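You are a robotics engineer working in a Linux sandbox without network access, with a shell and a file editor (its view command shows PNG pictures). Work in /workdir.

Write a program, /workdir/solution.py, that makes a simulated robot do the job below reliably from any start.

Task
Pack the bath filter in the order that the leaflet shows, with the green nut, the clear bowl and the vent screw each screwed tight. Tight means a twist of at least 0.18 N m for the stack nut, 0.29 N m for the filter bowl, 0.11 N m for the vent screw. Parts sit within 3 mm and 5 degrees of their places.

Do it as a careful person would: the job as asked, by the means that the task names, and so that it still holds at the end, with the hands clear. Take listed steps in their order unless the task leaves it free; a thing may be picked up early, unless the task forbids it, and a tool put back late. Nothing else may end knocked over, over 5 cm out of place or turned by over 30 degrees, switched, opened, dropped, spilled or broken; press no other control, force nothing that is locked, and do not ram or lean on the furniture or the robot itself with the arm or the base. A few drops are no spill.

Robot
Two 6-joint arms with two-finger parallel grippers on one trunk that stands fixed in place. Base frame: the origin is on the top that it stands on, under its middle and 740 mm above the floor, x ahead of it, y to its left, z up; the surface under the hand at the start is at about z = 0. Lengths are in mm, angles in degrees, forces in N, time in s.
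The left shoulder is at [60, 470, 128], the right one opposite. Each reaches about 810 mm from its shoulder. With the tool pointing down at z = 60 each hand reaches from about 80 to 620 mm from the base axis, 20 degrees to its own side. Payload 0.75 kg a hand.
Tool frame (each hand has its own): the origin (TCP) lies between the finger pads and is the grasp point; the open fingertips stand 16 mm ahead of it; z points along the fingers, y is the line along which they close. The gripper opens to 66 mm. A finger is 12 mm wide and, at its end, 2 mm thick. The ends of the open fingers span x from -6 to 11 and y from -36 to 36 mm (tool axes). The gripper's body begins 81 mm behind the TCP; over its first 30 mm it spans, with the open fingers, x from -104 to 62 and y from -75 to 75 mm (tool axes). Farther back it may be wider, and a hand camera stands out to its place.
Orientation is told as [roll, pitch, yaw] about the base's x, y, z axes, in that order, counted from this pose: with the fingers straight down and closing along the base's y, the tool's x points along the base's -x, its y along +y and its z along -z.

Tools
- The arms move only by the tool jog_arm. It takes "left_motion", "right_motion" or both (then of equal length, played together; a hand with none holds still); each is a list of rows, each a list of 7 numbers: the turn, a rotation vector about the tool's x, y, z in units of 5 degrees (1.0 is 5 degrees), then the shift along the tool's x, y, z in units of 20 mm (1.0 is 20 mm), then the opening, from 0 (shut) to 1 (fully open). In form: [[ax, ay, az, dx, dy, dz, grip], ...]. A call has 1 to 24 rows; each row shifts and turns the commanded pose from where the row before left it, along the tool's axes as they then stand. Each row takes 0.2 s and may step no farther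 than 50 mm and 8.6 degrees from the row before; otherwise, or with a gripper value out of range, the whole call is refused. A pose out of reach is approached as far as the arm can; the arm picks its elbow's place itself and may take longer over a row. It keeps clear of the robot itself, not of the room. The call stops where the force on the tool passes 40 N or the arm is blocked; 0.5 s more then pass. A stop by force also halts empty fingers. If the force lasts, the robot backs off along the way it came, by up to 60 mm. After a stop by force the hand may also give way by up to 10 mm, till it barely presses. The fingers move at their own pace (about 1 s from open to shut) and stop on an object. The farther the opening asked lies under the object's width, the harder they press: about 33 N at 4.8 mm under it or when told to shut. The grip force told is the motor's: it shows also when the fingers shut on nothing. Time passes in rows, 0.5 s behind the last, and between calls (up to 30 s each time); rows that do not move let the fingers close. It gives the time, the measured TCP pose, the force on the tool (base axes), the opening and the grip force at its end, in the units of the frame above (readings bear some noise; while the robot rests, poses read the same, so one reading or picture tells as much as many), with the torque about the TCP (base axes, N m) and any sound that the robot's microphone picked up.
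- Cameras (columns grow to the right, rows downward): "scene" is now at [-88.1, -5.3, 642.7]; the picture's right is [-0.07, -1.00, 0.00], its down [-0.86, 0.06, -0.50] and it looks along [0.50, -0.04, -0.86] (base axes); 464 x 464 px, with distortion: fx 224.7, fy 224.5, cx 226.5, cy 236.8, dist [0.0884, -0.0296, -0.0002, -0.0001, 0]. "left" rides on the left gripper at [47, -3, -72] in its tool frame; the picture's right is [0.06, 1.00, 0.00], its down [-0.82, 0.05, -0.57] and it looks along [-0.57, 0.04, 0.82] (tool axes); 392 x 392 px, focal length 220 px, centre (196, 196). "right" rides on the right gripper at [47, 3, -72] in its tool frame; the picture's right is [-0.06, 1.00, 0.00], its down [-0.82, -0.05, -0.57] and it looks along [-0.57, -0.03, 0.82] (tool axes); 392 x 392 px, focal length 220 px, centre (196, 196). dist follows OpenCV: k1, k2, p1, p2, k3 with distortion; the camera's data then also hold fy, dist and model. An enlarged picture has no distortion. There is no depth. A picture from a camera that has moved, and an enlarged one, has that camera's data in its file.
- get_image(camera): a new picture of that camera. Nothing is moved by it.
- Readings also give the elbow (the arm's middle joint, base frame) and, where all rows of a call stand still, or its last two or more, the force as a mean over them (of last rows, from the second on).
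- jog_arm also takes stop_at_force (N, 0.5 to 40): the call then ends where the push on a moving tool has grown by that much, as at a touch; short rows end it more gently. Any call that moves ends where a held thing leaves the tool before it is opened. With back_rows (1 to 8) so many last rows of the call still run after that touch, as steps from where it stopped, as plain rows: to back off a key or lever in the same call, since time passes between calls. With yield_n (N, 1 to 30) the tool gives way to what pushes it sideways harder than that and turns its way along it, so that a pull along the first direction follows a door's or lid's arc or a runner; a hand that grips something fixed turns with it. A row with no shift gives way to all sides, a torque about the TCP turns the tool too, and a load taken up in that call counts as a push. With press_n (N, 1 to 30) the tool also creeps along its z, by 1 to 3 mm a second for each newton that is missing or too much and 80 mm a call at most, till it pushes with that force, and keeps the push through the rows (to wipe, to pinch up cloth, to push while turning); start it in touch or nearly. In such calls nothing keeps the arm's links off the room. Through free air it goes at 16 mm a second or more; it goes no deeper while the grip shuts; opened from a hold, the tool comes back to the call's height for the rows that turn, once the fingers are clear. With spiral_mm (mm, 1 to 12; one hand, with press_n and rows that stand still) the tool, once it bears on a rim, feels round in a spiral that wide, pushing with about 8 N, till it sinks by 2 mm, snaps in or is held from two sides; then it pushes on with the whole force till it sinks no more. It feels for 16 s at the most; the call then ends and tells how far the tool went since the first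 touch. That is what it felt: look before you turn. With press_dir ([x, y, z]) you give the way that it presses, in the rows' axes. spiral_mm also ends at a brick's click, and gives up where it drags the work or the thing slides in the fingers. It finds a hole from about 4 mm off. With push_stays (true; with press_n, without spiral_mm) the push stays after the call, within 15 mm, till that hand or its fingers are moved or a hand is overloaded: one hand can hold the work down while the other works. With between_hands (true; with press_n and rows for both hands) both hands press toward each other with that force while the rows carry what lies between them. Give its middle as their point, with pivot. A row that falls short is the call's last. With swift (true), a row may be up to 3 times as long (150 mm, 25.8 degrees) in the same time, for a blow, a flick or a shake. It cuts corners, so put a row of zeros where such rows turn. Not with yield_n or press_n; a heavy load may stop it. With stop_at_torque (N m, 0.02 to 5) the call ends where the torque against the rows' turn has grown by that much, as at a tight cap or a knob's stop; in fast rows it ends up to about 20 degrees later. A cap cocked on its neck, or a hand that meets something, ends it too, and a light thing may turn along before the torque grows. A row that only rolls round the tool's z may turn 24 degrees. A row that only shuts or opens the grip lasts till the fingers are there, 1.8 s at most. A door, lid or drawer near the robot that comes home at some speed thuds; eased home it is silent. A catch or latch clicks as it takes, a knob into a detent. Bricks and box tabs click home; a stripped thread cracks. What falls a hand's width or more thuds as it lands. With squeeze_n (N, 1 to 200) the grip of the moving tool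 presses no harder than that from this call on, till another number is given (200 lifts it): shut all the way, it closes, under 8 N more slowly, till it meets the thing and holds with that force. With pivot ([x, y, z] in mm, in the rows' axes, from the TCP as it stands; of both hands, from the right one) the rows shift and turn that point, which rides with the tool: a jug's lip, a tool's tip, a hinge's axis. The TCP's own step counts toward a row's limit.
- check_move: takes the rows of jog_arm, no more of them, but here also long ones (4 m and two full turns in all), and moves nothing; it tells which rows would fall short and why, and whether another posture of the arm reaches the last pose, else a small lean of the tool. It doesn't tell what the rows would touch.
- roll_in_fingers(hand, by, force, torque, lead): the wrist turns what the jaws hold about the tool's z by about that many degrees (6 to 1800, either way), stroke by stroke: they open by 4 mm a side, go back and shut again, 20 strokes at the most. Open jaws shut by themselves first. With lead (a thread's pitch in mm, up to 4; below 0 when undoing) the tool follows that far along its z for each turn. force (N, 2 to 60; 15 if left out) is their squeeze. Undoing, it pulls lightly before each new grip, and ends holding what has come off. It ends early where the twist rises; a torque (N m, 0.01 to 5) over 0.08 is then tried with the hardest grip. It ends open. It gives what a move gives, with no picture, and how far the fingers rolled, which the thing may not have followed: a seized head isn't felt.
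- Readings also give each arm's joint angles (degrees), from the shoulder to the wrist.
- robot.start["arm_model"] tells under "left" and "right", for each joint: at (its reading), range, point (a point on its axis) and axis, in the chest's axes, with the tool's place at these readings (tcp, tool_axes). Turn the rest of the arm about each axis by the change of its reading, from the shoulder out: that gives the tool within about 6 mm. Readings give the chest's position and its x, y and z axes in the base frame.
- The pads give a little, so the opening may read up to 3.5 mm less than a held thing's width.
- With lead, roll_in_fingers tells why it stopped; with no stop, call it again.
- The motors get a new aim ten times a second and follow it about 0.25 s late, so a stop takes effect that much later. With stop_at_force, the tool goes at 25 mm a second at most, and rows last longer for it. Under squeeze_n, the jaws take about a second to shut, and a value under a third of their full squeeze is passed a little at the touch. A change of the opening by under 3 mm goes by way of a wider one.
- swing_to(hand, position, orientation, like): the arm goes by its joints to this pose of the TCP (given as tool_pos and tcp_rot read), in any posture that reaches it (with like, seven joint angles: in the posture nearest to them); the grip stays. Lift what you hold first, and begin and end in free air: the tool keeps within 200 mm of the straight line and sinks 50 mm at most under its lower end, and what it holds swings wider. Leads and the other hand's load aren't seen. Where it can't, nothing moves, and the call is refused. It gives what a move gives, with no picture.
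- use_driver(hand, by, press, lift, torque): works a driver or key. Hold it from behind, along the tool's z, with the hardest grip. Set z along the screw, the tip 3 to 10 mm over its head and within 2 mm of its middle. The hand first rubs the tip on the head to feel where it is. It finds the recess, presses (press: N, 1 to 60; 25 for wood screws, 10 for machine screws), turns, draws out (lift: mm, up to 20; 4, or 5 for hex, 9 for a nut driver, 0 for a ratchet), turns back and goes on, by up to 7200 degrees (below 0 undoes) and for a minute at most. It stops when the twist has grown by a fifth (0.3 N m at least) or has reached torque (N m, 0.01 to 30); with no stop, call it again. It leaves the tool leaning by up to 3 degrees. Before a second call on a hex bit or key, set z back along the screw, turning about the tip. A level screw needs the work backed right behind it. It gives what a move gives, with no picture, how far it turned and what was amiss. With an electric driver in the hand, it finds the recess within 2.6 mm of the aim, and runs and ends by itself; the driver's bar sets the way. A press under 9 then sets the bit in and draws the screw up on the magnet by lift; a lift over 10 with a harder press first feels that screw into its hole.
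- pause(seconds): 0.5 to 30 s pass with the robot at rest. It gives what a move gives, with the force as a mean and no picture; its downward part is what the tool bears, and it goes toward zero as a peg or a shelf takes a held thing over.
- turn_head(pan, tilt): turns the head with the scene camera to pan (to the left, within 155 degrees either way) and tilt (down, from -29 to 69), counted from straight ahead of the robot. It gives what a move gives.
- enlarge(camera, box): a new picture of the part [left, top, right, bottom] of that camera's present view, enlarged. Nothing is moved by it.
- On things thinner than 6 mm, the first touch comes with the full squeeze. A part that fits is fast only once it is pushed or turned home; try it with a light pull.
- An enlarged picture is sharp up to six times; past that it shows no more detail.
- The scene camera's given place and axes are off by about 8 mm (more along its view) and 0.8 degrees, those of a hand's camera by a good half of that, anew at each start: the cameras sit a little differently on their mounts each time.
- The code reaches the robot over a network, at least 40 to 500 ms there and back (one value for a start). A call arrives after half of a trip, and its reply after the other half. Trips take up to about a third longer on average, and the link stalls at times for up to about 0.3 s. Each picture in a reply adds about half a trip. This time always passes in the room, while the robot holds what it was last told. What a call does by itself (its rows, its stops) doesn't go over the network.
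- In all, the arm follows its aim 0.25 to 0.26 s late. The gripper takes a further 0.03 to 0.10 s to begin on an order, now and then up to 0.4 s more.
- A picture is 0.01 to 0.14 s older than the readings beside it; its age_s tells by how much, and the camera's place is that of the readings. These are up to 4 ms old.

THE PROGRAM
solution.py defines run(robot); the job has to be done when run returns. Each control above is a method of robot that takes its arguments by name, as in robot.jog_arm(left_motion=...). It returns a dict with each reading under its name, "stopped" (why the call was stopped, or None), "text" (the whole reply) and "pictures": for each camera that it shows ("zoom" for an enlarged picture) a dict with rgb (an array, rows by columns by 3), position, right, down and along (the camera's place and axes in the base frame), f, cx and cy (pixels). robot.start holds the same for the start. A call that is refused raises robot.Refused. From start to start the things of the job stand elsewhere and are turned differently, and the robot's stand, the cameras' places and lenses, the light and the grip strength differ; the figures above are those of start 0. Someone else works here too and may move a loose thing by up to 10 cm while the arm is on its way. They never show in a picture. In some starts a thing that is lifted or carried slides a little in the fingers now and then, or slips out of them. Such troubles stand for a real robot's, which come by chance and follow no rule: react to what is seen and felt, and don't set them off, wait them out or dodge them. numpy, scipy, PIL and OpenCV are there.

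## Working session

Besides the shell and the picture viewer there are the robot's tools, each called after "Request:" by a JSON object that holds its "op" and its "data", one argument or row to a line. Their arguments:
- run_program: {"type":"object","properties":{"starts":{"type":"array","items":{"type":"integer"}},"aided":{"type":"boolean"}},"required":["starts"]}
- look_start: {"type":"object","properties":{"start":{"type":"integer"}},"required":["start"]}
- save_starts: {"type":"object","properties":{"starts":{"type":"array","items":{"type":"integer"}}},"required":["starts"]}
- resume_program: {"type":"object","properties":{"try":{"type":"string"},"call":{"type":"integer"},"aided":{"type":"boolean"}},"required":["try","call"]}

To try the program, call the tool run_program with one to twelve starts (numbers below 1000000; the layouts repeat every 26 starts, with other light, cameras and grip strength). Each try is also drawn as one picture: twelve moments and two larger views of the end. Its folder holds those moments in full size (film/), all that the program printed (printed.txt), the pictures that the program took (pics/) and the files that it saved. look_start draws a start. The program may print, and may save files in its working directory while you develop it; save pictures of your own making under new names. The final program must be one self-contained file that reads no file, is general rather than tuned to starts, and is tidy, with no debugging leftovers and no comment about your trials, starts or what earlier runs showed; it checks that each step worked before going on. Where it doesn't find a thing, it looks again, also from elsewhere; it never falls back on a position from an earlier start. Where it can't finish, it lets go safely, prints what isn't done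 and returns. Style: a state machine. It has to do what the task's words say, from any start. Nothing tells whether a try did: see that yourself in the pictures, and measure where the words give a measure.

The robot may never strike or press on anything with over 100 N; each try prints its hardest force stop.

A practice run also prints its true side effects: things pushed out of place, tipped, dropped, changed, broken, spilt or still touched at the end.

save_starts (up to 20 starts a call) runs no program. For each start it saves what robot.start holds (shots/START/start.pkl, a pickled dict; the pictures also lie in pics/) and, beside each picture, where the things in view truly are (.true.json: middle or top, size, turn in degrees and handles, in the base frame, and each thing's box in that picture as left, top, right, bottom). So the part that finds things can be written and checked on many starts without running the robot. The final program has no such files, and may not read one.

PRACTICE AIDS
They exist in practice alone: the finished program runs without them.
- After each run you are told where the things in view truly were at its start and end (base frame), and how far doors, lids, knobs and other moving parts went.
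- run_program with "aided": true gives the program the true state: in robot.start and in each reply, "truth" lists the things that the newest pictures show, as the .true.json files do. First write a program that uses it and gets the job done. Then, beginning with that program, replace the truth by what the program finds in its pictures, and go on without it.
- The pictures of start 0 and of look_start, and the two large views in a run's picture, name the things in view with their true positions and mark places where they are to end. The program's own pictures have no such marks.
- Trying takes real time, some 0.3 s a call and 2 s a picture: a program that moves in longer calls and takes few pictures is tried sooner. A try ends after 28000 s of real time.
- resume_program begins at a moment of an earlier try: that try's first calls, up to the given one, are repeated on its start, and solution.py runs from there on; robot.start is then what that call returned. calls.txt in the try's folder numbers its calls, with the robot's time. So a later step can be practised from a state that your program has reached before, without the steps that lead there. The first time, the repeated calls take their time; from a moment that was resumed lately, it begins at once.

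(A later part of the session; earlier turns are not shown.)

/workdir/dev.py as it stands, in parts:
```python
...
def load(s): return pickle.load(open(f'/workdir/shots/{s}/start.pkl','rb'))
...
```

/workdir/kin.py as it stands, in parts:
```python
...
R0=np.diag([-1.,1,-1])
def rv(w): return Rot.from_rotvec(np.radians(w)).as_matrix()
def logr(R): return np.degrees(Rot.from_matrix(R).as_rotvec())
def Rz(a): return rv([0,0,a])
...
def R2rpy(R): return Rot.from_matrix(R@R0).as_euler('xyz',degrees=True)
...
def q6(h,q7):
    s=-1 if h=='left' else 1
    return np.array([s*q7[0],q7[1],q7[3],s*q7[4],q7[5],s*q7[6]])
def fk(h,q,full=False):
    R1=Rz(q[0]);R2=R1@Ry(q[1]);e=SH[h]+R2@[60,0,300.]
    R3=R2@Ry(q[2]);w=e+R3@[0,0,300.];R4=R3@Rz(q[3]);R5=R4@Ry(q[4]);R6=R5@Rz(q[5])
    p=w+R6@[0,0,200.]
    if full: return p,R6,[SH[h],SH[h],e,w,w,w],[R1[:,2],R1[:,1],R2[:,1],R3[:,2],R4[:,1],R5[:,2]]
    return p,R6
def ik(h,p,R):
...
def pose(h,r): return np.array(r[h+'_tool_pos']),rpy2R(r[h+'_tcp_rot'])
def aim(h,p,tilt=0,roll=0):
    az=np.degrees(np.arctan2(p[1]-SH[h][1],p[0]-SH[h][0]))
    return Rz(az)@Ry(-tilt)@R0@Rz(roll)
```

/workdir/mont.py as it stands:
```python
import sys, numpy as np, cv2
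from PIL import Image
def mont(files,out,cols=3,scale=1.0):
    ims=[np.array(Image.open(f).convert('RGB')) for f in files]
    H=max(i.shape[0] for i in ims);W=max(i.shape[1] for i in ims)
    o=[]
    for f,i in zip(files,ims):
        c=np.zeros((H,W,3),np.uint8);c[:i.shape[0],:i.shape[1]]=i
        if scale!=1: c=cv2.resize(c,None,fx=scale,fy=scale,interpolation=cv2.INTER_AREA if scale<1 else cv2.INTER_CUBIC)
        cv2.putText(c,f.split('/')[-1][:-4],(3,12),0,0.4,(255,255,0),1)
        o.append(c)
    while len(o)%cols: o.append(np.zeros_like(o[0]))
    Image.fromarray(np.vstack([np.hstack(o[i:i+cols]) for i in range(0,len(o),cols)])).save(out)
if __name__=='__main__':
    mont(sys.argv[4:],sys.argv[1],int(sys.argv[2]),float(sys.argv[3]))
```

```bash
cd /workdir; cat > exp3.py <<'E'
import pickle
def proj(p,X):
    c=(np.asarray(X,float)-p['position'])@np.array([p['right'],p['down'],p['along']]).T
    return np.array([p['f']*c[0]/c[2]+p['cx'],p['f']*c[1]/c[2]+p['cy']])
def run(robot):
    def sw(h,p,R): return robot.swing_to(hand=h,position=list(map(float,p)),orientation=list(R2rpy(R)))
    def zoom(c,X,half):
        P=robot.get_image(camera=c)['pictures'][c];u=proj(P,X);n=P['rgb'].shape[0]
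        u=np.clip(u,half,n-half)
        return robot.enlarge(camera=c,box=[int(u[0]-half),int(u[1]-half),int(u[0]+half),int(u[1]+half)])
    S=robot.start['pictures']['scene'];v=np.array(S['along'])
    # gripper seen along its y, then along its x
    p=S['position']+v*400+[0,50,0]
    z=np.array([0,1.,0]);y=v-z*(v@z);y/=np.linalg.norm(y);R=np.stack([np.cross(y,z),y,z],1)
    p=np.array([200,60,290.])
    y=p-[0,100,0]-S['position'];y[1]=0;y/=np.linalg.norm(y);R=np.stack([np.cross(y,z),y,z],1)
    for k in (0,90):
        sw('right',p,R@Rz(k)); zoom('scene',p-[0,75,0],70)
    sw('right',[300,-470,320],R0)
    # close views
    for X,tilt,d,half in (([350,0,100],35,150,110),([277,87,10],30,60,40),([349,-249,70],35,150,120),([475,150,14],25,60,70),([484,253,7],10,60,40)):
        h='left' if X[1]>-10 else 'right'
        X=np.array(X,float);R=aim(h,X,tilt);look=R@[-0.57,0,0.82]
        p=X-look*d
        sw(h,p+[0,0,max(0,230-p[2])],R);sw(h,p,R);zoom(h,X,half);sw(h,p+[0,0,max(0,230-p[2])],R)
    sw('left',[300,470,320],R0)
    # repeatability
    p=np.array([300,-40,210.]);R=aim('right',p,10);log=[('start',robot.start)]
    for d in ([30,0,0],[-30,0,0],[0,30,0],[0,-30,0],[0,0,30],[0,0,-25]):
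        sw('right',p+d,R);sw('right',p,R);r=robot.pause(seconds=0.5);log.append(('right',p,R,r,robot.get_image(camera='right')))
    pickle.dump(log,open('log.pkl','wb'))
E
cat kin.py exp3.py > solution.py
```

```text
(no output)
```

Request:
{"op": "run_program", "data": {
  "starts": [6],
  "aided": true
}}

```text
start 6: the program ran to its end; ended at 57 s after 57 calls; force stops 0; side effects: none; picture: runs/007_start6/film.png
truly, at the start (base frame, mm): seal ring middle [475.0, 150.0, 14.0], turned -90.0 degrees; grid disc middle [382.0, 175.0, 4.0], turned -40.0 degrees; felt pad middle [256.0, -268.0, 4.0], turned 136.0 degrees; grid disc middle [160.0, 221.0, 4.0], turned 114.0 degrees; carbon pad middle [71.0, -84.0, 4.0], turned -42.0 degrees; grid disc middle [129.0, 102.0, 4.0], turned 122.0 degrees; felt pad middle [232.0, -140.0, 4.0], turned -121.0 degrees; grid disc middle [151.0, -71.0, 4.0], turned -59.0 degrees; carbon pad middle [442.0, -98.0, 4.0], turned -22.0 degrees; grid disc middle [239.0, 184.0, 4.0], turned -74.0 degrees; felt pad middle [222.0, 22.0, 4.0], turned -3.0 degrees; press disc middle [454.0, -207.0, 4.0], turned 39.0 degrees; stack nut middle [484.0, 253.0, 7.0], turned 111.0 degrees; filter bowl middle [349.0, -249.0, 65.0], turned 112.0 degrees; vent screw middle [277.0, 87.0, 11.0], turned -51.0 degrees; trial strip middle [367.0, 347.0, 14.0], turned -95.0 degrees
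truly, at the end (base frame, mm): seal ring middle [475.0, 150.0, 14.0], turned -90.0 degrees; grid disc middle [382.0, 175.0, 4.0], turned -40.0 degrees; felt pad middle [256.0, -268.0, 4.0], turned 136.0 degrees; grid disc middle [160.0, 221.0, 4.0], turned 114.0 degrees; carbon pad middle [71.0, -84.0, 4.0], turned -42.0 degrees; grid disc middle [129.0, 102.0, 4.0], turned 122.0 degrees; felt pad middle [232.0, -140.0, 4.0], turned -121.0 degrees; grid disc middle [151.0, -71.0, 4.0], turned -59.0 degrees; carbon pad middle [442.0, -98.0, 4.0], turned -22.0 degrees; grid disc middle [239.0, 184.0, 4.0], turned -74.0 degrees; felt pad middle [222.0, 22.0, 4.0], turned -3.0 degrees; press disc middle [454.0, -207.0, 4.0], turned 39.0 degrees; stack nut middle [484.0, 253.0, 7.0], turned 111.0 degrees; filter bowl middle [349.0, -249.0, 65.0], turned 112.0 degrees; vent screw middle [277.0, 87.0, 11.0], turned -51.0 degrees; trial rack middle [355.0, 580.0, 70.0], turned -90.0 degrees
```

```bash
cd /workdir; python3 an1.py runs/007_start6; python3 mont.py v/a.png 3 1 runs/007_start6/pics/*zoom*.png
```

```text
r 3 0.15 q [61. 22. 67.  0. 84. -0.] dTCP(arm) [-6.3  1.3 -0.4] rot(arm) [1.7 1.9 0.7] fk 0.6 [ 47.3   3.7 -70.8]
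r 3 0.15 q [61. 20. 68. -0. 83.  0.] dTCP(arm) [-6.2  1.7 -0.6] rot(arm) [1.5 1.9 0.7] fk 1.3 [ 47.5   3.5 -70.8]
r 3 0.17 q [61. 22. 67. -0. 83.  0.] dTCP(arm) [-6.4  1.9 -0.6] rot(arm) [1.6 1.9 0.7] fk 1.2 [ 47.    3.3 -71.1]
r 3 0.17 q [61. 20. 68.  0. 83. -0.] dTCP(arm) [-6.3  1.7 -0.5] rot(arm) [1.6 1.9 0.7] fk 1.0 [ 47.2   3.7 -70.9]
r 3 0.16 q [61. 21. 67.  0. 83. -0.] dTCP(arm) [-6.4  1.6 -0.7] rot(arm) [1.6 1.9 0.7] fk 0.7 [ 47.3   3.6 -71. ]
r 3 0.16 q [61. 21. 68.  0. 83. -0.] dTCP(arm) [-6.5  2.  -0.8] rot(arm) [1.6 1.8 0.6] fk 0.6 [ 47.4   3.6 -71.2]
```

View /workdir/v/a.png

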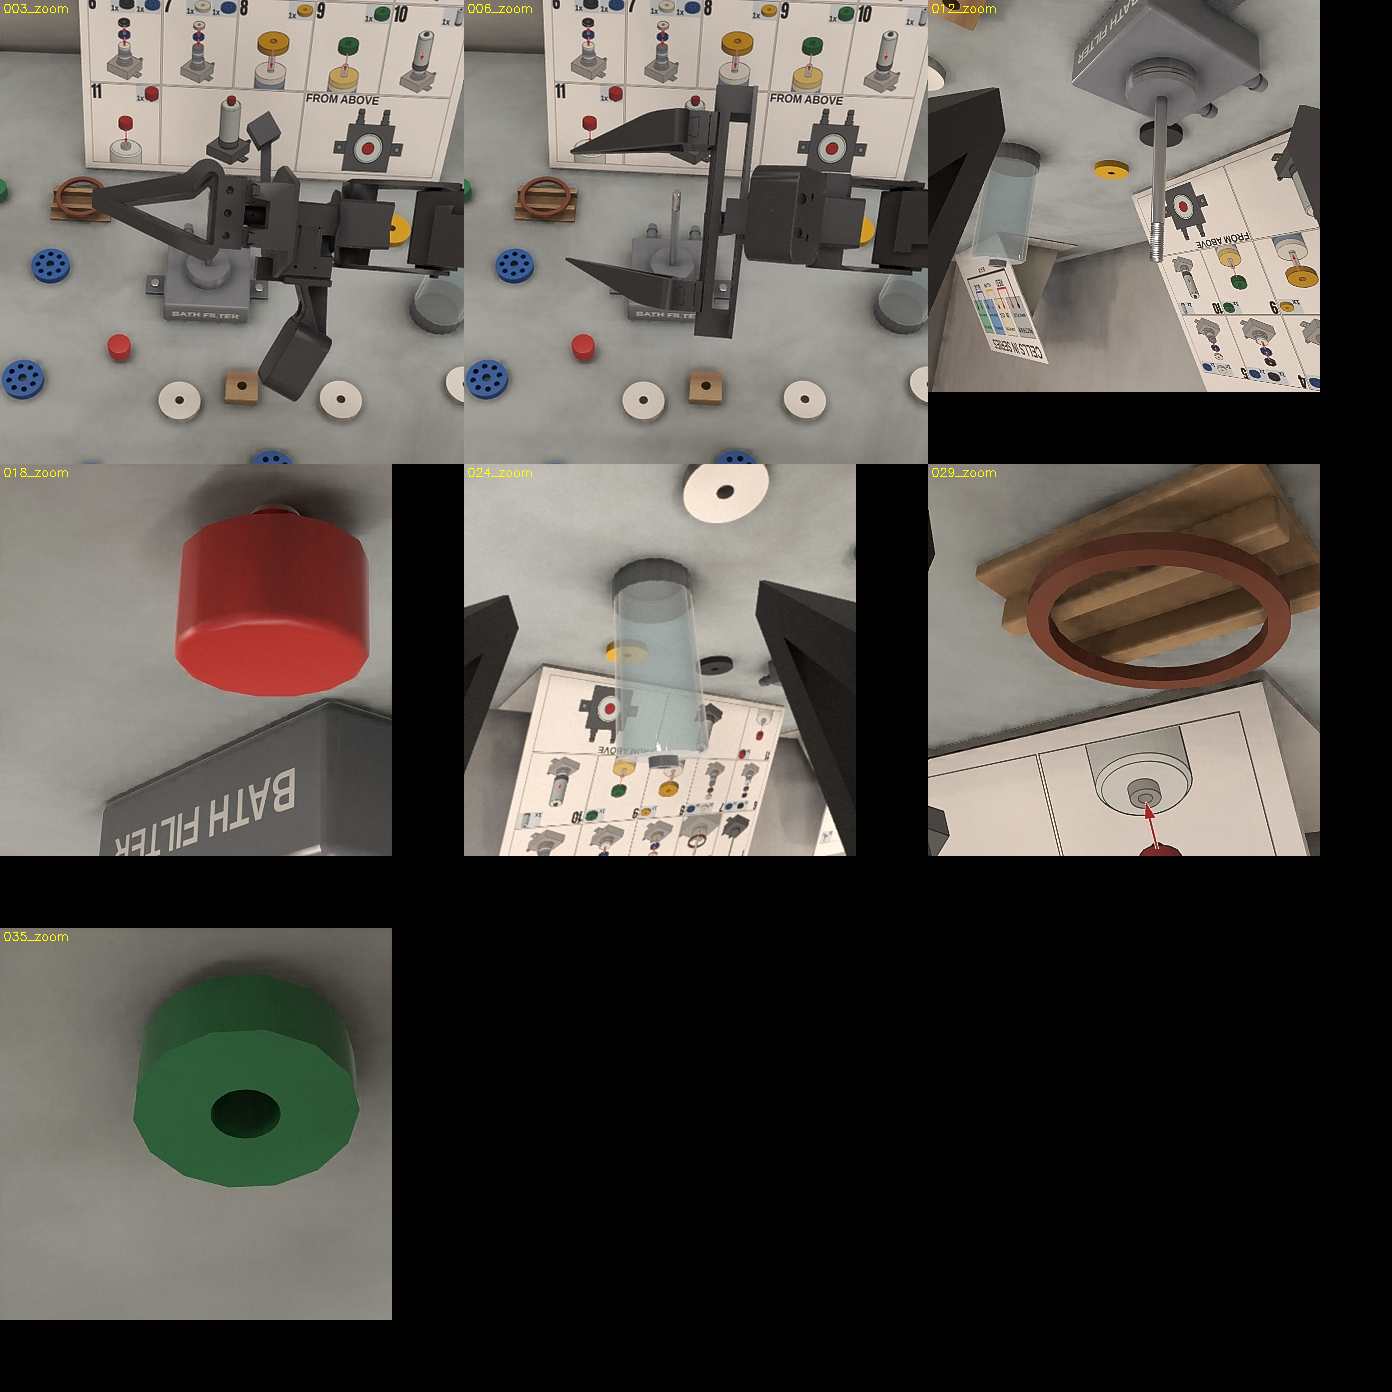

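```bash
cd /workdir; cat > an3.py <<'E'
from kin import *
import pickle,sys
from scipy.optimize import least_squares
np.set_printoptions(suppress=True,linewidth=160)
for run in sys.argv[1:]:
  log=pickle.load(open(run+'/log.pkl','rb'))
  for h in ('right','left'):
    D=[(pose(h,e[3]),e[4]['pictures'][h],q6(h,e[3][h+'_joint angles'])) for e in log[1:] if e[0]==h]
    A=np.vstack([np.c_[R,np.eye(3)] for (p,R),P,q in D]);b=np.concatenate([P['position']-p for (p,R),P,q in D])
    x=np.linalg.lstsq(A,b,rcond=None)[0];print(run,h,x.round(2),(A@x-b).reshape(-1,3).std(0).round(2),D[0][1]['f'])
    M=[R.T@np.array([P[k] for k in ('right','down','along')]).T for (p,R),P,q in D]
    Mm=Rot.from_matrix(M).mean().as_matrix();print('  rot spread',np.std([logr(Mm.T@m) for m in M],0).round(3),Mm[:,2].round(4),Mm[:,0].round(4))
    e=np.array([fk(h,q)[0]-p for (p,R),P,q in D]);print('  fk-tcp',e.mean(0).round(2),e.std(0).round(2))
    e=np.array([fk(h,q)[0]+R@x[:3]-P['position'] for (p,R),P,q in D]);print('  fk-cam',e.mean(0).round(2),e.std(0).round(2))
    e=np.array([q-ik(h,p,R) for (p,R),P,q in D]);print('  q-ik',e.mean(0).round(2),e.std(0).round(2))
    e=np.array([q6(h,l[3][h+'_joint angles'])-ik(h,l[1],l[2]) for l in log[1:] if l[0]==h]);print('  q-cmd',e.mean(0).round(2),e.min(0).round(2),e.max(0).round(2))
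E
python3 an3.py runs/006_start6 runs/006_start9
```

```text
runs/006_start6 right [ 47.54   2.86 -71.63  -0.54   0.61  -0.66] [0.14 0.17 0.11] 220.2
  rot spread [0.058 0.035 0.034] [-0.5739 -0.0346  0.8182] [-0.0599  0.9982  0.0002]
  fk-tcp [ 0.24  0.33 -0.2 ] [0.21 0.13 0.25]
  fk-cam [ 0.78 -0.29  0.46] [0.21 0.21 0.28]
  q-ik [-0.    0.09 -0.07 -0.01  0.   -0.04] [0.05 0.04 0.06 0.06 0.07 0.05]
  q-cmd [-0.04  0.92  0.49 -0.01 -0.1  -0.05] [-0.36  0.11 -0.26 -0.3  -0.61 -0.57] [0.18 2.18 1.23 0.2  0.38 0.36]
runs/006_start6 left [ 47.57  -2.83 -71.4    0.07  -0.08   0.85] [0.15 0.11 0.16] 220.2
  rot spread [0.04  0.041 0.037] [-0.5742  0.0339  0.818 ] [0.0595 0.9982 0.0004]
  fk-tcp [ 0.15 -0.39 -0.32] [0.32 0.21 0.35]
  fk-cam [ 0.07 -0.31 -1.17] [0.31 0.22 0.31]
  q-ik [-0.    0.09 -0.05 -0.02 -0.04  0.05] [0.03 0.06 0.09 0.04 0.09 0.05]
  q-cmd [-0.04  0.7   0.54  0.01  0.01  0.04] [-0.28  0.17 -0.12 -0.1  -0.47 -0.33] [0.18 1.74 1.23 0.1  0.27 0.48]
runs/006_start9 right [ 47.47   2.85 -71.55  -0.19  -0.77  -0.59] [0.13 0.15 0.16] 220.2
  rot spread [0.044 0.047 0.027] [-0.574  -0.0341  0.8182] [-0.0591  0.9983  0.0001]
  fk-tcp [ 0.19  0.4  -0.43] [0.24 0.23 0.46]
  fk-cam [0.38 1.17 0.17] [0.32 0.2  0.45]
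  q-ik [ 0.01  0.11 -0.06 -0.01 -0.02 -0.05] [0.04 0.04 0.04 0.07 0.05 0.07]
  q-cmd [ 0.03  0.96  0.44  0.01 -0.01 -0.01] [-0.22  0.01 -0.36 -0.2  -0.81 -0.5 ] [0.28 2.28 1.62 0.2  0.52 0.24]
runs/006_start9 left [ 47.57  -2.94 -71.24   0.12   0.23   0.83] [0.12 0.14 0.16] 220.2
  rot spread [0.036 0.052 0.034] [-0.5744  0.0346  0.8179] [ 0.06    0.9982 -0.    ]
  fk-tcp [ 0.25 -0.48 -0.28] [0.25 0.25 0.4 ]
  fk-cam [ 0.13 -0.71 -1.12] [0.27 0.23 0.39]
  q-ik [ 0.    0.1  -0.07 -0.01 -0.04  0.05] [0.04 0.06 0.07 0.05 0.06 0.06]
  q-cmd [-0.03  0.72  0.45 -0.07 -0.    0.1 ] [-0.19  0.24 -0.13 -0.2  -0.37 -0.16] [0.24 1.84 1.09 0.1  0.27 0.45]
```

```bash
cd /workdir; cat > exp4.py <<'E'
import pickle
def run(robot):
    log=[];rng=np.random.default_rng(2)
    for h,sg in (('right',-1),('left',1)):
      for p,tilt in (([330,-30,220],20),([250,200,200],0),([250,330,190],0),([380,-60,200],35),([320,60,190],3)):
        p=np.array([p[0],sg*p[1],p[2]],float);R=aim(h,p,tilt,10)
        q0=ik(h,p,R)
        r=robot.swing_to(hand=h,position=list(p),orientation=list(R2rpy(R)))
        log.append((h,q0,pose(h,r),r[h+'_joint angles'],r['clock'],-1))
        for i in range(22):
            q=q0+rng.uniform(-1,1,6)*[1.0,2.0,2.0,1,1.2,1.2] if i%6!=5 else q
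            p1,R1=fk(h,q);n=1 if i%2 else 3
            rows=[list(logr(R.T@R1)/5)+list(R.T@(p1-p)/20)+[1]]+[[0,0,0,0,0,0,1]]*(n-1)
            if np.linalg.norm(rows[0][3:6])>2.45 or np.linalg.norm(rows[0][:3])>1.7: q=log[-1][1]; continue
            r=robot.jog_arm(**{h+'_motion':rows});p,R=p1,R1
            log.append((h,q,pose(h,r),r[h+'_joint angles'],r['clock'],n))
            if r['stopped']: print(r['stopped'])
      robot.swing_to(hand=h,position=[300,sg*470,320],orientation=[0,0,0])
    pickle.dump(log,open('log.pkl','wb'))
E
cat kin.py exp4.py > solution.py
cat > an4.py <<'E'
from kin import *
import pickle,sys,cv2
from PIL import Image
ims=[]
for run in sys.argv[1:]:
    log=pickle.load(open(run+'/log.pkl','rb'));row=[]
    Q=[ik(e[0],*e[2]) for e in log]
    for j in range(6):
        im=np.full((260,260,3),255,np.uint8);cv2.line(im,(130,0),(130,260),(200,200,200));cv2.line(im,(0,130),(260,130),(200,200,200))
        g=-1
        for i,e in enumerate(log):
            if e[5]<0: g+=1;continue
            dq=Q[i][j]-Q[i-1][j];s=Q[i][j]-e[1][j]
            sc=[100,50,50,100,100,100][j]
            cv2.circle(im,(int(130+dq*50),int(130-s*sc)),2,[(255,0,0),(0,160,0),(0,0,255),(200,0,200),(0,0,0)][g%5],-1 if e[0]=='right' else 1)
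        row.append(im)
    ims.append(np.hstack(row))
Image.fromarray(np.vstack(ims)).save('v/a.png')
E
```

```text
(no output)
```

Request:
{"op": "run_program", "data": {
  "starts": [6,9]
}}

```text
start 6: the program ran to its end; ended at 249 s after 232 calls; force stops 0; side effects: none; picture: runs/008_start6/film.png
truly, at the start (base frame, mm): seal ring middle [475.0, 150.0, 14.0], turned -90.0 degrees; grid disc middle [382.0, 175.0, 4.0], turned -40.0 degrees; felt pad middle [256.0, -268.0, 4.0], turned 136.0 degrees; grid disc middle [160.0, 221.0, 4.0], turned 114.0 degrees; carbon pad middle [71.0, -84.0, 4.0], turned -42.0 degrees; grid disc middle [129.0, 102.0, 4.0], turned 122.0 degrees; felt pad middle [232.0, -140.0, 4.0], turned -121.0 degrees; grid disc middle [151.0, -71.0, 4.0], turned -59.0 degrees; carbon pad middle [442.0, -98.0, 4.0], turned -22.0 degrees; grid disc middle [239.0, 184.0, 4.0], turned -74.0 degrees; felt pad middle [222.0, 22.0, 4.0], turned -3.0 degrees; press disc middle [454.0, -207.0, 4.0], turned 39.0 degrees; stack nut middle [484.0, 253.0, 7.0], turned 111.0 degrees; filter bowl middle [349.0, -249.0, 65.0], turned 112.0 degrees; vent screw middle [277.0, 87.0, 11.0], turned -51.0 degrees; trial strip middle [367.0, 347.0, 14.0], turned -95.0 degrees
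truly, at the end (base frame, mm): seal ring middle [475.0, 150.0, 14.0], turned -90.0 degrees; grid disc middle [382.0, 175.0, 4.0], turned -40.0 degrees; felt pad middle [256.0, -268.0, 4.0], turned 136.0 degrees; grid disc middle [160.0, 221.0, 4.0], turned 114.0 degrees; carbon pad middle [71.0, -84.0, 4.0], turned -42.0 degrees; grid disc middle [129.0, 102.0, 4.0], turned 122.0 degrees; felt pad middle [232.0, -140.0, 4.0], turned -121.0 degrees; grid disc middle [151.0, -71.0, 4.0], turned -59.0 degrees; carbon pad middle [442.0, -98.0, 4.0], turned -22.0 degrees; grid disc middle [239.0, 184.0, 4.0], turned -74.0 degrees; felt pad middle [222.0, 22.0, 4.0], turned -3.0 degrees; press disc middle [454.0, -207.0, 4.0], turned 39.0 degrees; stack nut middle [484.0, 253.0, 7.0], turned 111.0 degrees; filter bowl middle [349.0, -249.0, 65.0], turned 112.0 degrees; vent screw middle [277.0, 87.0, 11.0], turned -51.0 degrees; trial rack middle [355.0, 580.0, 70.0], turned -90.0 degrees

start 9: the program ran to its end; ended at 265 s after 232 calls; force stops 0; side effects: none; picture: runs/008_start9/film.png
truly, at the start (base frame, mm): seal ring middle [475.0, 100.0, 14.0], turned -90.0 degrees; grid disc middle [231.0, 147.0, 4.0], turned 56.0 degrees; felt pad middle [238.0, -236.0, 4.0], turned 90.0 degrees; grid disc middle [248.0, -12.0, 4.0], turned 163.0 degrees; carbon pad middle [304.0, -228.0, 4.0], turned -17.0 degrees; grid disc middle [319.0, -134.0, 4.0], turned -2.0 degrees; felt pad middle [413.0, -174.0, 4.0], turned -170.0 degrees; grid disc middle [131.0, 101.0, 4.0], turned -117.0 degrees; carbon pad middle [420.0, -276.0, 4.0], turned 90.0 degrees; grid disc middle [432.0, 228.0, 4.0], turned 126.0 degrees; felt pad middle [137.0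, -159.0, 4.0], turned 98.0 degrees; press disc middle [459.0, -95.0, 4.0], turned -27.0 degrees; stack nut middle [374.0, 93.0, 7.0], turned 158.0 degrees; filter bowl middle [435.0, -367.0, 65.0], turned -24.0 degrees; vent screw middle [282.0, 69.0, 11.0], turned 0.0 degrees; trial strip middle [299.0, 292.0, 14.0], turned -93.0 degrees
truly, at the end (base frame, mm): seal ring middle [475.0, 100.0, 14.0], turned -90.0 degrees; grid disc middle [231.0, 147.0, 4.0], turned 56.0 degrees; felt pad middle [238.0, -236.0, 4.0], turned 90.0 degrees; grid disc middle [248.0, -12.0, 4.0], turned 163.0 degrees; carbon pad middle [304.0, -228.0, 4.0], turned -17.0 degrees; grid disc middle [319.0, -134.0, 4.0], turned -2.0 degrees; felt pad middle [413.0, -174.0, 4.0], turned -170.0 degrees; grid disc middle [131.0, 101.0, 4.0], turned -117.0 degrees; carbon pad middle [420.0, -276.0, 4.0], turned 90.0 degrees; grid disc middle [432.0, 228.0, 4.0], turned 126.0 degrees; felt pad middle [137.0, -159.0, 4.0], turned 98.0 degrees; press disc middle [459.0, -95.0, 4.0], turned -27.0 degrees; stack nut middle [374.0, 93.0, 7.0], turned 158.0 degrees; filter bowl middle [435.0, -367.0, 65.0], turned -24.0 degrees; vent screw middle [282.0, 69.0, 11.0], turned 0.0 degrees; trial rack middle [355.0, 530.0, 70.0], turned -90.0 degrees
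```

```bash
cd /workdir; python3 an4.py runs/008_start6 runs/008_start9
```

```text
(no output)
```

View /workdir/v/a.png

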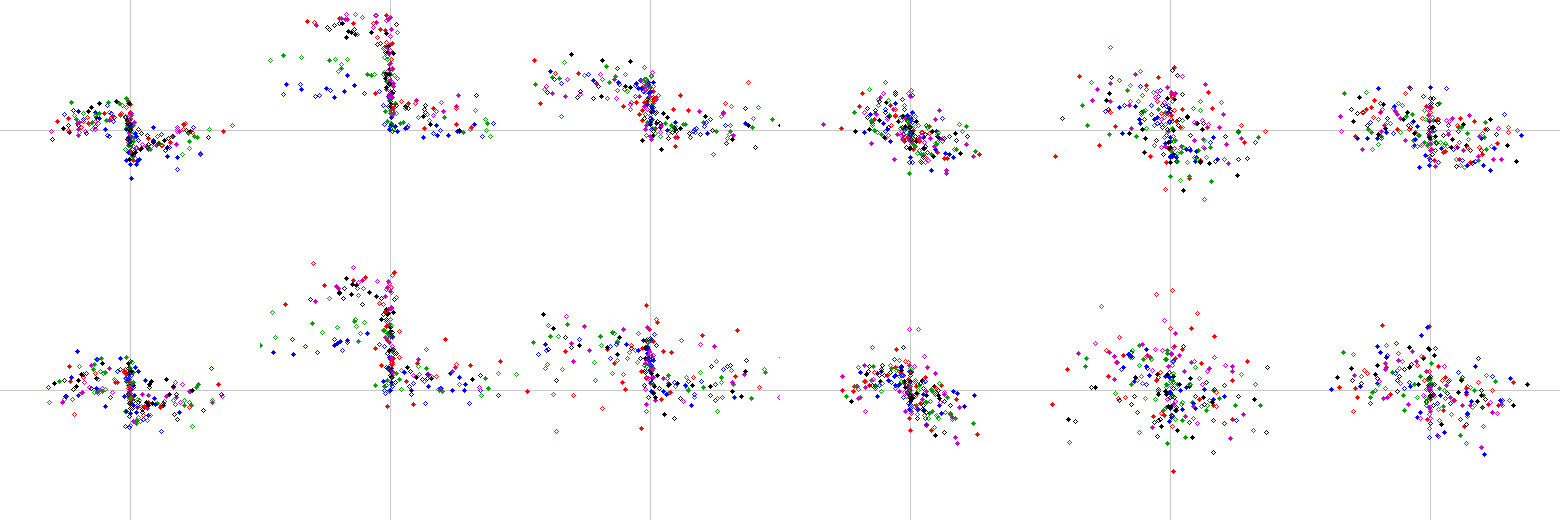

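```bash
cd /workdir; cat > an5.py <<'E'
from kin import *
import pickle,sys
np.set_printoptions(suppress=True,linewidth=160,precision=2)
def grav(h,q):
    p,R,pts,ax=fk(h,q,True)
    ms=[(0.8,(pts[1]+pts[2])/2,1),(0.7,(pts[2]+pts[3])/2,2),(0.9,pts[3]+R[:,2]*80,5)]
    return np.array([sum(np.dot(np.cross(c-pts[j],[0,0,-9.81*m]),ax[j]) for m,c,k in ms if k>=j) for j in range(6)])/1000
for run in sys.argv[1:]:
    log=pickle.load(open(run+'/log.pkl','rb'))
    Q=[ik(e[0],*e[2]) for e in log]
    for mode in (0,.5,1):
        C=[]
        for i,e in enumerate(log):
            if e[5]<0: p,R=fk(e[0],e[1])
            else:
                p0,R0_=fk(e[0],log[i-1][1]);p1,R1=fk(e[0],e[1]);w=logr(R0_.T@R1);d=R0_.T@(p1-p0)
                p=p+R@rv(w*mode)@d;R=R@rv(w)
            C.append(ik(e[0],p,R))
        out=[]
        for j in range(6):
            A=[];b=[]
            for i,e in enumerate(log):
                dq=Q[i][j]-Q[i-1][j]
                if e[5]<0 or abs(dq)<.25 or C[i] is None: continue
                g=grav(e[0],Q[i])[j];s=np.sign(dq);A.append([1,g,s,s*abs(g),dq]);b.append(Q[i][j]-C[i][j])
            A=np.array(A);x=np.linalg.lstsq(A,b,rcond=1e-6)[0];out.append(np.std(A@x-b))
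            if mode==0: print('  ',j,x)
        print(run,mode,np.array(out))
for i in range(1,24): print(log[i][5],Q[i]-Q[i-1],Q[i]-log[i][1], log[i][1]-log[i-1][1])
E
python3 an5.py runs/008_start6 runs/008_start9
```

```text
   0 [-0.01  0.   -0.17  0.    0.08]
   1 [ 0.03  0.15 -0.12 -0.09 -0.08]
   2 [ 0.91 -0.11 -1.97  0.41  0.03]
   3 [-0.   -3.36 -0.15  1.49 -0.01]
   4 [-0.01  0.46 -0.13 -0.01 -0.02]
   5 [-0.02 -0.   -0.08 -0.   -0.03]
runs/008_start6 0 [0.09 0.18 0.25 0.14 0.22 0.16]
runs/008_start6 0.5 [0.13 0.54 1.05 0.14 0.46 0.2 ]
runs/008_start6 1 [0.2  1.04 1.92 0.15 0.78 0.27]
   0 [-0.02 -0.   -0.16  0.    0.08]
   1 [ 0.13  0.13 -0.19 -0.08 -0.01]
   2 [ 0.05  0.11 -3.11  0.74  0.05]
   3 [-0.02 -5.39 -0.15 10.38 -0.07]
   4 [ 0.01  0.41 -0.09  0.03  0.  ]
   5 [ 0.02  0.   -0.14 -0.    0.02]
runs/008_start9 0 [0.12 0.25 0.38 0.14 0.27 0.18]
runs/008_start9 0.5 [0.16 0.58 1.06 0.14 0.48 0.2 ]
runs/008_start9 1 [0.23 1.07 1.89 0.15 0.81 0.26]
3 [-0.28 -0.04  1.7  -0.89 -0.27 -0.05] [ 0.07  1.29  0.27  0.09  0.1  -0.3 ] [-0.48 -0.81  1.26 -0.82  0.24  0.55]
1 [-0.06  0.09 -2.45  0.8   0.43 -0.86] [ 0.16  2.35 -0.02 -0.24  0.62  0.23] [-0.15 -0.97 -2.16  1.13 -0.09 -1.39]
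3 [ 0.15  1.11 -0.16  0.31  0.88  0.68] [-0.18  1.   -0.78  0.12  0.53 -0.37] [ 0.49  2.46  0.59 -0.05  0.97  1.28]
1 [ 0.02 -0.74  0.42 -0.19 -0.39  0.48] [-0.07  2.2  -0.06  0.18  0.32 -0.11] [-0.08 -1.93 -0.31 -0.24 -0.18  0.22]
3 [-0.02  0.46  1.75  0.16 -2.35 -1.49] [ 0.06 -0.29  1.2  -0.03 -0.15  0.02] [-0.15  2.95  0.5   0.37 -1.88 -1.61]
1 [-0.01 -0.04  0.15  0.   -0.11 -0.01] [ 0.05 -0.33  1.34 -0.03 -0.25  0.01] [0. 0. 0. 0. 0. 0.]
3 [-0.11  0.33  0.27  0.2   1.25  0.73] [ 0.17  0.17  0.77 -0.14 -0.29  0.01] [-0.23 -0.16  0.84  0.31  1.29  0.72]
1 [ 0.29 -0.06  1.04 -0.28  0.07  0.28] [-0.17  1.27  1.09  0.41 -0.82 -0.2 ] [ 0.63 -1.16  0.73 -0.82  0.59  0.5 ]
3 [ 0.62 -0.09 -0.07 -0.46 -0.33 -0.8 ] [-0.17  1.56  1.7   0.15 -0.26 -0.05] [ 0.63 -0.38 -0.68 -0.2  -0.89 -0.95]
1 [-1.2  -1.31 -0.85  0.12  1.26  1.37] [ 0.09  2.09  0.81  0.04  0.09 -0.16] [-1.46 -1.84  0.04  0.23  0.9   1.49]
3 [ 0.36  2.22 -0.71  0.63 -0.93 -1.45] [-0.12  0.56  0.54  0.04  0.35 -0.08] [ 0.57  3.74 -0.44  0.62 -1.18 -1.53]
1 [ 0.    0.07 -0.16 -0.    0.09  0.  ] [-0.12  0.64  0.37  0.04  0.44 -0.07] [0. 0. 0. 0. 0. 0.]
3 [-0.12 -2.09  0.43 -1.36 -1.24  1.68] [ 0.19  1.72  0.75 -0.01  0.13  0.07] [-0.43 -3.17  0.05 -1.31 -0.93  1.53]
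1 [-0.25 -0.16 -0.    0.92  0.88  0.31] [ 0.08  0.48  1.21 -0.1  -0.15  0.13] [-0.14  1.08 -0.46  1.02  1.16  0.25]
3 [ 1.2   0.54 -0.54 -0.02  1.54 -1.81] [-0.02  0.53  0.15  0.11  0.28  0.02] [ 1.3   0.5   0.52 -0.23  1.11 -1.71]
1 [-0.02  0.01 -1.68 -0.3  -0.07  1.17] [ 0.09  0.61  0.77  0.23  0.31 -0.14] [-0.12 -0.08 -2.3  -0.42 -0.09  1.34]
3 [-1.21 -0.05  0.06  0.42 -2.06 -0.96] [ 0.23  1.59  0.96 -0.41  0.21  0.64] [-1.35 -1.03 -0.13  1.06 -1.96 -1.75]
1 [-0.01  0.04 -0.14  0.    0.1  -0.01] [ 0.22  1.63  0.82 -0.41  0.31  0.63] [0. 0. 0. 0. 0. 0.]
3 [ 1.76 -0.05  0.23 -1.12  0.63  0.01] [ 0.05  0.98 -0.18  0.03  0.27 -0.09] [ 1.94  0.6   1.23 -1.56  0.67  0.74]
1 [-0.66 -0.5  -0.48 -0.    0.26  0.17] [ 0.3   2.24  0.02 -0.29  0.4   0.23] [-0.92 -1.76 -0.68  0.32  0.12 -0.15]
3 [-0.01 -0.29  3.14  1.35 -1.05 -0.13] [ 0.11  0.83  0.11 -0.45  0.27  0.33] [ 0.18  1.11  3.05  1.5  -0.91 -0.22]
1 [-0.    1.6  -2.73 -1.13  0.58  0.72] [ 0.21  0.49  0.76 -0.02 -0.1  -0.05] [-0.1   1.94 -3.38 -1.55  0.95  1.1 ]
-1 [ -6.97 -36.35  53.14   0.49   3.66  -0.24] [ 0.13  1.17 -0.01 -0.16 -0.32  0.11] [ -6.89 -37.03  53.91   0.63   3.88  -0.4 ]
```

```bash
cd /workdir; python3 - <<'E'
s=open('exp4.py').read()
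a=s.index("            p1,R1=fk(h,q)");b=s.index("            log.append((h,q,pose")
s=s[:a]+'''            n=3 if i%2 else 6;qa=log[-1][1];rows=[]
            for k in range(n):
                p1,R1=fk(h,qa+(q-qa)*np.sin((k+1)/n*np.pi/2));rows.append(list(logr(R.T@R1)/5)+list(R.T@(p1-p)/20)+[1]);p,R=p1,R1
            r=robot.jog_arm(**{h+'_motion':rows})
'''+s[b:]
s=s.replace("([320,60,190],3))","([320,60,190],3),([260,40,200],40),([230,130,200],30))")
open('exp4.py','w').write(s)
E
cat kin.py exp4.py > solution.py; sed -i 's/for mode in (0,.5,1)/for mode in (0,)/; s/range(1,24)/range(1,14)/' an5.py
```

```text
(no output)
```

Request:
{"op": "run_program", "data": {
  "starts": [9]
}}

```text
start 9: the program ran to its end; ended at 522 s after 324 calls; force stops 0; side effects: none; picture: runs/009_start9/film.png
truly, at the start (base frame, mm): seal ring middle [475.0, 100.0, 14.0], turned -90.0 degrees; grid disc middle [231.0, 147.0, 4.0], turned 56.0 degrees; felt pad middle [238.0, -236.0, 4.0], turned 90.0 degrees; grid disc middle [248.0, -12.0, 4.0], turned 163.0 degrees; carbon pad middle [304.0, -228.0, 4.0], turned -17.0 degrees; grid disc middle [319.0, -134.0, 4.0], turned -2.0 degrees; felt pad middle [413.0, -174.0, 4.0], turned -170.0 degrees; grid disc middle [131.0, 101.0, 4.0], turned -117.0 degrees; carbon pad middle [420.0, -276.0, 4.0], turned 90.0 degrees; grid disc middle [432.0, 228.0, 4.0], turned 126.0 degrees; felt pad middle [137.0, -159.0, 4.0], turned 98.0 degrees; press disc middle [459.0, -95.0, 4.0], turned -27.0 degrees; stack nut middle [374.0, 93.0, 7.0], turned 158.0 degrees; filter bowl middle [435.0, -367.0, 65.0], turned -24.0 degrees; vent screw middle [282.0, 69.0, 11.0], turned 0.0 degrees; trial strip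 middle [299.0, 292.0, 14.0], turned -93.0 degrees
truly, at the end (base frame, mm): seal ring middle [475.0, 100.0, 14.0], turned -90.0 degrees; grid disc middle [231.0, 147.0, 4.0], turned 56.0 degrees; felt pad middle [238.0, -236.0, 4.0], turned 90.0 degrees; grid disc middle [248.0, -12.0, 4.0], turned 163.0 degrees; carbon pad middle [304.0, -228.0, 4.0], turned -17.0 degrees; grid disc middle [319.0, -134.0, 4.0], turned -2.0 degrees; felt pad middle [413.0, -174.0, 4.0], turned -170.0 degrees; grid disc middle [131.0, 101.0, 4.0], turned -117.0 degrees; carbon pad middle [420.0, -276.0, 4.0], turned 90.0 degrees; grid disc middle [432.0, 228.0, 4.0], turned 126.0 degrees; felt pad middle [137.0, -159.0, 4.0], turned 98.0 degrees; press disc middle [459.0, -95.0, 4.0], turned -27.0 degrees; stack nut middle [374.0, 93.0, 7.0], turned 158.0 degrees; filter bowl middle [435.0, -367.0, 65.0], turned -24.0 degrees; vent screw middle [282.0, 69.0, 11.0], turned 0.0 degrees; trial rack middle [355.0, 530.0, 70.0], turned -90.0 degrees
```

```bash
cd /workdir; python3 an4.py runs/009_start9; python3 an5.py runs/009_start9
```

```text
   0 [-0.    0.   -0.17  0.    0.05]
   1 [ 0.09  0.14 -0.15 -0.09 -0.01]
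   2 [-0.63  0.29 -0.98  0.17  0.04]
   3 [-0.   -4.13 -0.2   5.54  0.08]
   4 [ 0.02  0.28 -0.14 -0.01  0.05]
   5 [-0.01 -0.   -0.13  0.    0.03]
runs/009_start9 0 [0.11 0.13 0.24 0.2  0.22 0.23]
6 [-0.3   0.03  1.65 -0.9  -0.39 -0.07] [ 0.05  1.35  0.22  0.08 -0.01 -0.32] [-0.48 -0.81  1.26 -0.82  0.24  0.55]
3 [-0.07 -0.06 -2.27  0.84  0.38 -0.69] [ 0.13  2.27  0.1  -0.21  0.46  0.38] [-0.15 -0.97 -2.16  1.13 -0.09 -1.39]
6 [0.32 0.57 1.04 0.1  0.45 0.88] [-0.04  0.38  0.55 -0.06 -0.06 -0.02] [ 0.49  2.46  0.59 -0.05  0.97  1.28]
3 [ 0.03 -0.01 -0.5  -0.09  0.19  0.4 ] [0.07 2.3  0.36 0.09 0.31 0.17] [-0.08 -1.93 -0.31 -0.24 -0.18  0.22]
6 [-0.02  0.75  0.85  0.06 -2.45 -1.32] [ 0.2   0.1   0.72 -0.21 -0.25  0.45] [-0.15  2.95  0.5   0.37 -1.88 -1.61]
3 [-0.01  0.09 -0.09  0.02  0.1  -0.  ] [ 0.19  0.18  0.63 -0.19 -0.15  0.45] [0. 0. 0. 0. 0. 0.]
6 [-0.26  0.11  0.67  0.39  1.05  0.46] [ 0.17  0.45  0.46 -0.11 -0.38  0.19] [-0.23 -0.16  0.84  0.31  1.29  0.72]
3 [ 0.37 -0.03  0.56 -0.49  0.87  0.22] [-0.09  1.58  0.29  0.22 -0.11 -0.09] [ 0.63 -1.16  0.73 -0.82  0.59  0.5 ]
6 [ 0.49 -0.12  0.08 -0.4  -0.57 -0.75] [-0.23  1.85  1.05  0.02  0.21  0.12] [ 0.63 -0.38 -0.68 -0.2  -0.89 -0.95]
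3 [-1.12 -1.65 -0.47  0.29  0.78  1.21] [ 0.11  2.04  0.55  0.07  0.09 -0.16] [-1.46 -1.84  0.04  0.23  0.9   1.49]
6 [ 0.45  2.09 -0.01  0.29 -1.48 -0.93] [-0.02  0.39  0.98 -0.25 -0.21  0.44] [ 0.57  3.74 -0.44  0.62 -1.18 -1.53]
3 [ 0.04  0.05 -0.08 -0.01  0.04  0.04] [ 0.02  0.44  0.9  -0.26 -0.17  0.48] [0. 0. 0. 0. 0. 0.]
6 [-0.32 -1.55 -0.56 -0.78 -0.45  0.93] [ 0.13  2.06  0.29  0.27  0.31 -0.12] [-0.43 -3.17  0.05 -1.31 -0.93  1.53]
```

View /workdir/v/a.png

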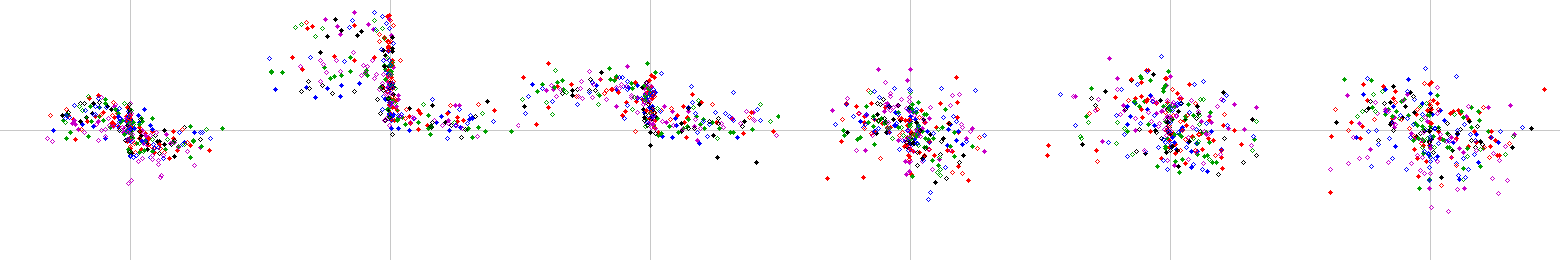

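```bash
cd /workdir; cat > an6.py <<'E'
from kin import *
import pickle,sys
from scipy.optimize import least_squares
np.set_printoptions(suppress=True,linewidth=160,precision=2)
def grav(h,q):
    p,R,pts,ax=fk(h,q,True)
    ms=[(0.8,(pts[1]+pts[2])/2,1),(0.7,(pts[2]+pts[3])/2,2),(0.9,pts[3]+R[:,2]*80,5)]
    return np.array([sum(np.dot(np.cross(c-pts[j],[0,0,-9.81*m]),ax[j]) for m,c,k in ms if k>=j) for j in range(6)])/1000
for run in sys.argv[1:]:
    log=pickle.load(open(run+'/log.pkl','rb'))
    Q=np.array([ik(e[0],*e[2]) for e in log]);C=np.array([e[1] for e in log]);G=np.array([grav(e[0],q) for e,q in zip(log,Q)])
    n=np.array([e[5] for e in log]);dq=np.r_[Q[:1]*0,np.diff(Q,axis=0)];dc=np.r_[Q[:1]*0,np.diff(C,axis=0)]
    res=np.full(Q.shape,np.nan)
    for j in range(6):
        m=(n>0)&(abs(dq[:,j])>.25);s=np.sign(dq[:,j]);A=np.c_[s*0+1,G[:,j],s,s*abs(G[:,j])]
        if j in (0,3,5): A=A[:,[0,2]]
        if j==2: A=A[:,[1,3]]
        x=np.linalg.lstsq(A[m],(Q-C)[m,j],rcond=1e-6)[0];res[m,j]=((Q-C)[:,j]-A@x)[m]
        r=res[:,j];ac=[np.nanmean(r[k:]*r[:len(r)-k])/np.nanmean(r*r) for k in (1,2,3,5,8)]
        print(j,x,'sd',np.nanstd(r).round(2),'ac',np.array(ac),'sd small/large',np.nanstd(r[abs(dc[:,j])<np.median(abs(dc[:,j]))*1.5]).round(2),np.nanstd(r[abs(dc[:,j])>np.median(abs(dc[:,j]))*1.5]).round(2),'n',[np.nanstd(r[n==k]).round(2) for k in np.unique(n)[1:]])
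    import numpy.ma as ma
    print(ma.corrcoef(ma.masked_invalid(res).T).data)
E
python3 an6.py runs/009_start9 runs/008_start6
```

```text
0 [-0.   -0.13] sd 0.11 ac [0.18 0.06 0.16 0.21 0.28] sd small/large 0.11 0.11 n [np.float64(0.12), np.float64(0.1)]
1 [ 0.09  0.14 -0.16 -0.09] sd 0.13 ac [ 0.04 -0.13 -0.    0.02  0.06] sd small/large 0.11 0.14 n [np.float64(0.13), np.float64(0.14)]
2 [ 0.12 -0.07] sd 0.25 ac [-0.19  0.08 -0.09 -0.08 -0.09] sd small/large 0.25 0.25 n [np.float64(0.26), np.float64(0.24)]
3 [ 0.  -0.1] sd 0.21 ac [-0.21  0.05  0.17  0.17  0.3 ] sd small/large 0.21 0.2 n [np.float64(0.18), np.float64(0.22)]
4 [ 0.02  0.27 -0.1  -0.01] sd 0.22 ac [-0.21 -0.06 -0.09  0.23 -0.04] sd small/large 0.21 0.22 n [np.float64(0.23), np.float64(0.21)]
5 [-0.01 -0.1 ] sd 0.23 ac [0.11 0.03 0.3  0.1  0.27] sd small/large 0.23 0.23 n [np.float64(0.21), np.float64(0.24)]
[[ 1.   -0.04  0.   -0.66 -0.12  0.6 ]
 [-0.04  1.   -0.43  0.06  0.58  0.01]
 [ 0.   -0.43  1.   -0.   -0.59 -0.06]
 [-0.66  0.06 -0.    1.   -0.01 -0.78]
 [-0.12  0.58 -0.59 -0.01  1.    0.  ]
 [ 0.6   0.01 -0.06 -0.78  0.    1.  ]]
0 [-0.  -0.1] sd 0.09 ac [-0.16  0.01  0.27 -0.12  0.01] sd small/large 0.08 0.1 n [np.float64(0.1), np.float64(0.09)]
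1 [ 0.04  0.15 -0.24 -0.08] sd 0.19 ac [ 0.31  0.   -0.01  0.07 -0.03] sd small/large 0.25 0.14 n [np.float64(0.12), np.float64(0.22)]
2 [ 0.13 -0.1 ] sd 0.26 ac [0.19 0.18 0.08 0.19 0.11] sd small/large 0.22 0.28 n [np.float64(0.26), np.float64(0.27)]
3 [-0.   -0.14] sd 0.14 ac [-0.29  0.35  0.04  0.04 -0.04] sd small/large 0.15 0.13 n [np.float64(0.15), np.float64(0.13)]
4 [-0.01  0.47 -0.15 -0.02] sd 0.22 ac [ 0.06  0.05  0.2  -0.02  0.07] sd small/large 0.21 0.22 n [np.float64(0.23), np.float64(0.2)]
5 [-0.02 -0.11] sd 0.16 ac [-0.02 -0.1  -0.12  0.1   0.15] sd small/large 0.15 0.16 n [np.float64(0.14), np.float64(0.17)]
[[ 1.    0.04  0.01 -0.54 -0.13  0.53]
 [ 0.04  1.   -0.62 -0.03  0.61  0.07]
 [ 0.01 -0.62  1.    0.11 -0.61 -0.17]
 [-0.54 -0.03  0.11  1.    0.1  -0.3 ]
 [-0.13  0.61 -0.61  0.1   1.   -0.09]
 [ 0.53  0.07 -0.17 -0.3  -0.09  1.  ]]
```

```bash
cd /workdir; cat > exp5.py <<'E'
np.set_printoptions(suppress=True,linewidth=200,precision=2)
def run(robot):
    h='right';f=open('out.txt','w')
    for step,n,kw in ((0.3,1,{}),(0.7,1,{}),(1.5,1,{}),(3,1,{}),(6,1,{}),(6,6,{}),(6,12,{}),(3,1,{'stop_at_force':39}),(6,'tail',{})):
        p=np.array([320,-200,220.]);R=aim(h,p,15,0)
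        robot.swing_to(hand=h,position=list(p),orientation=list(R2rpy(R)))
        robot.jog_arm(right_motion=[[0,0,0,0,.2,0,1]]);p=p+R[:,1]*4;E=[]
        for i in range(14):
            rows=[[0,0,0,0,step/20/n,0,1]]*n if n!='tail' else [[0,0,0,0,(step-.3)/20,0,1],[0,0,0,0,.3/20,0,1]]
            r=robot.jog_arm(right_motion=rows,**kw);p=p+R[:,1]*step
            pm,Rm=pose(h,r);E.append(np.r_[R.T@(pm-p),logr(R.T@Rm)])
        E=np.array(E);print(step,n,kw,'sd of diffs',np.diff(E,axis=0).std(0)/2**.5,'y',E[:,1].round(1),file=f)
    f.close()
E
cat kin.py exp5.py > solution.py
```

```text
(no output)
```

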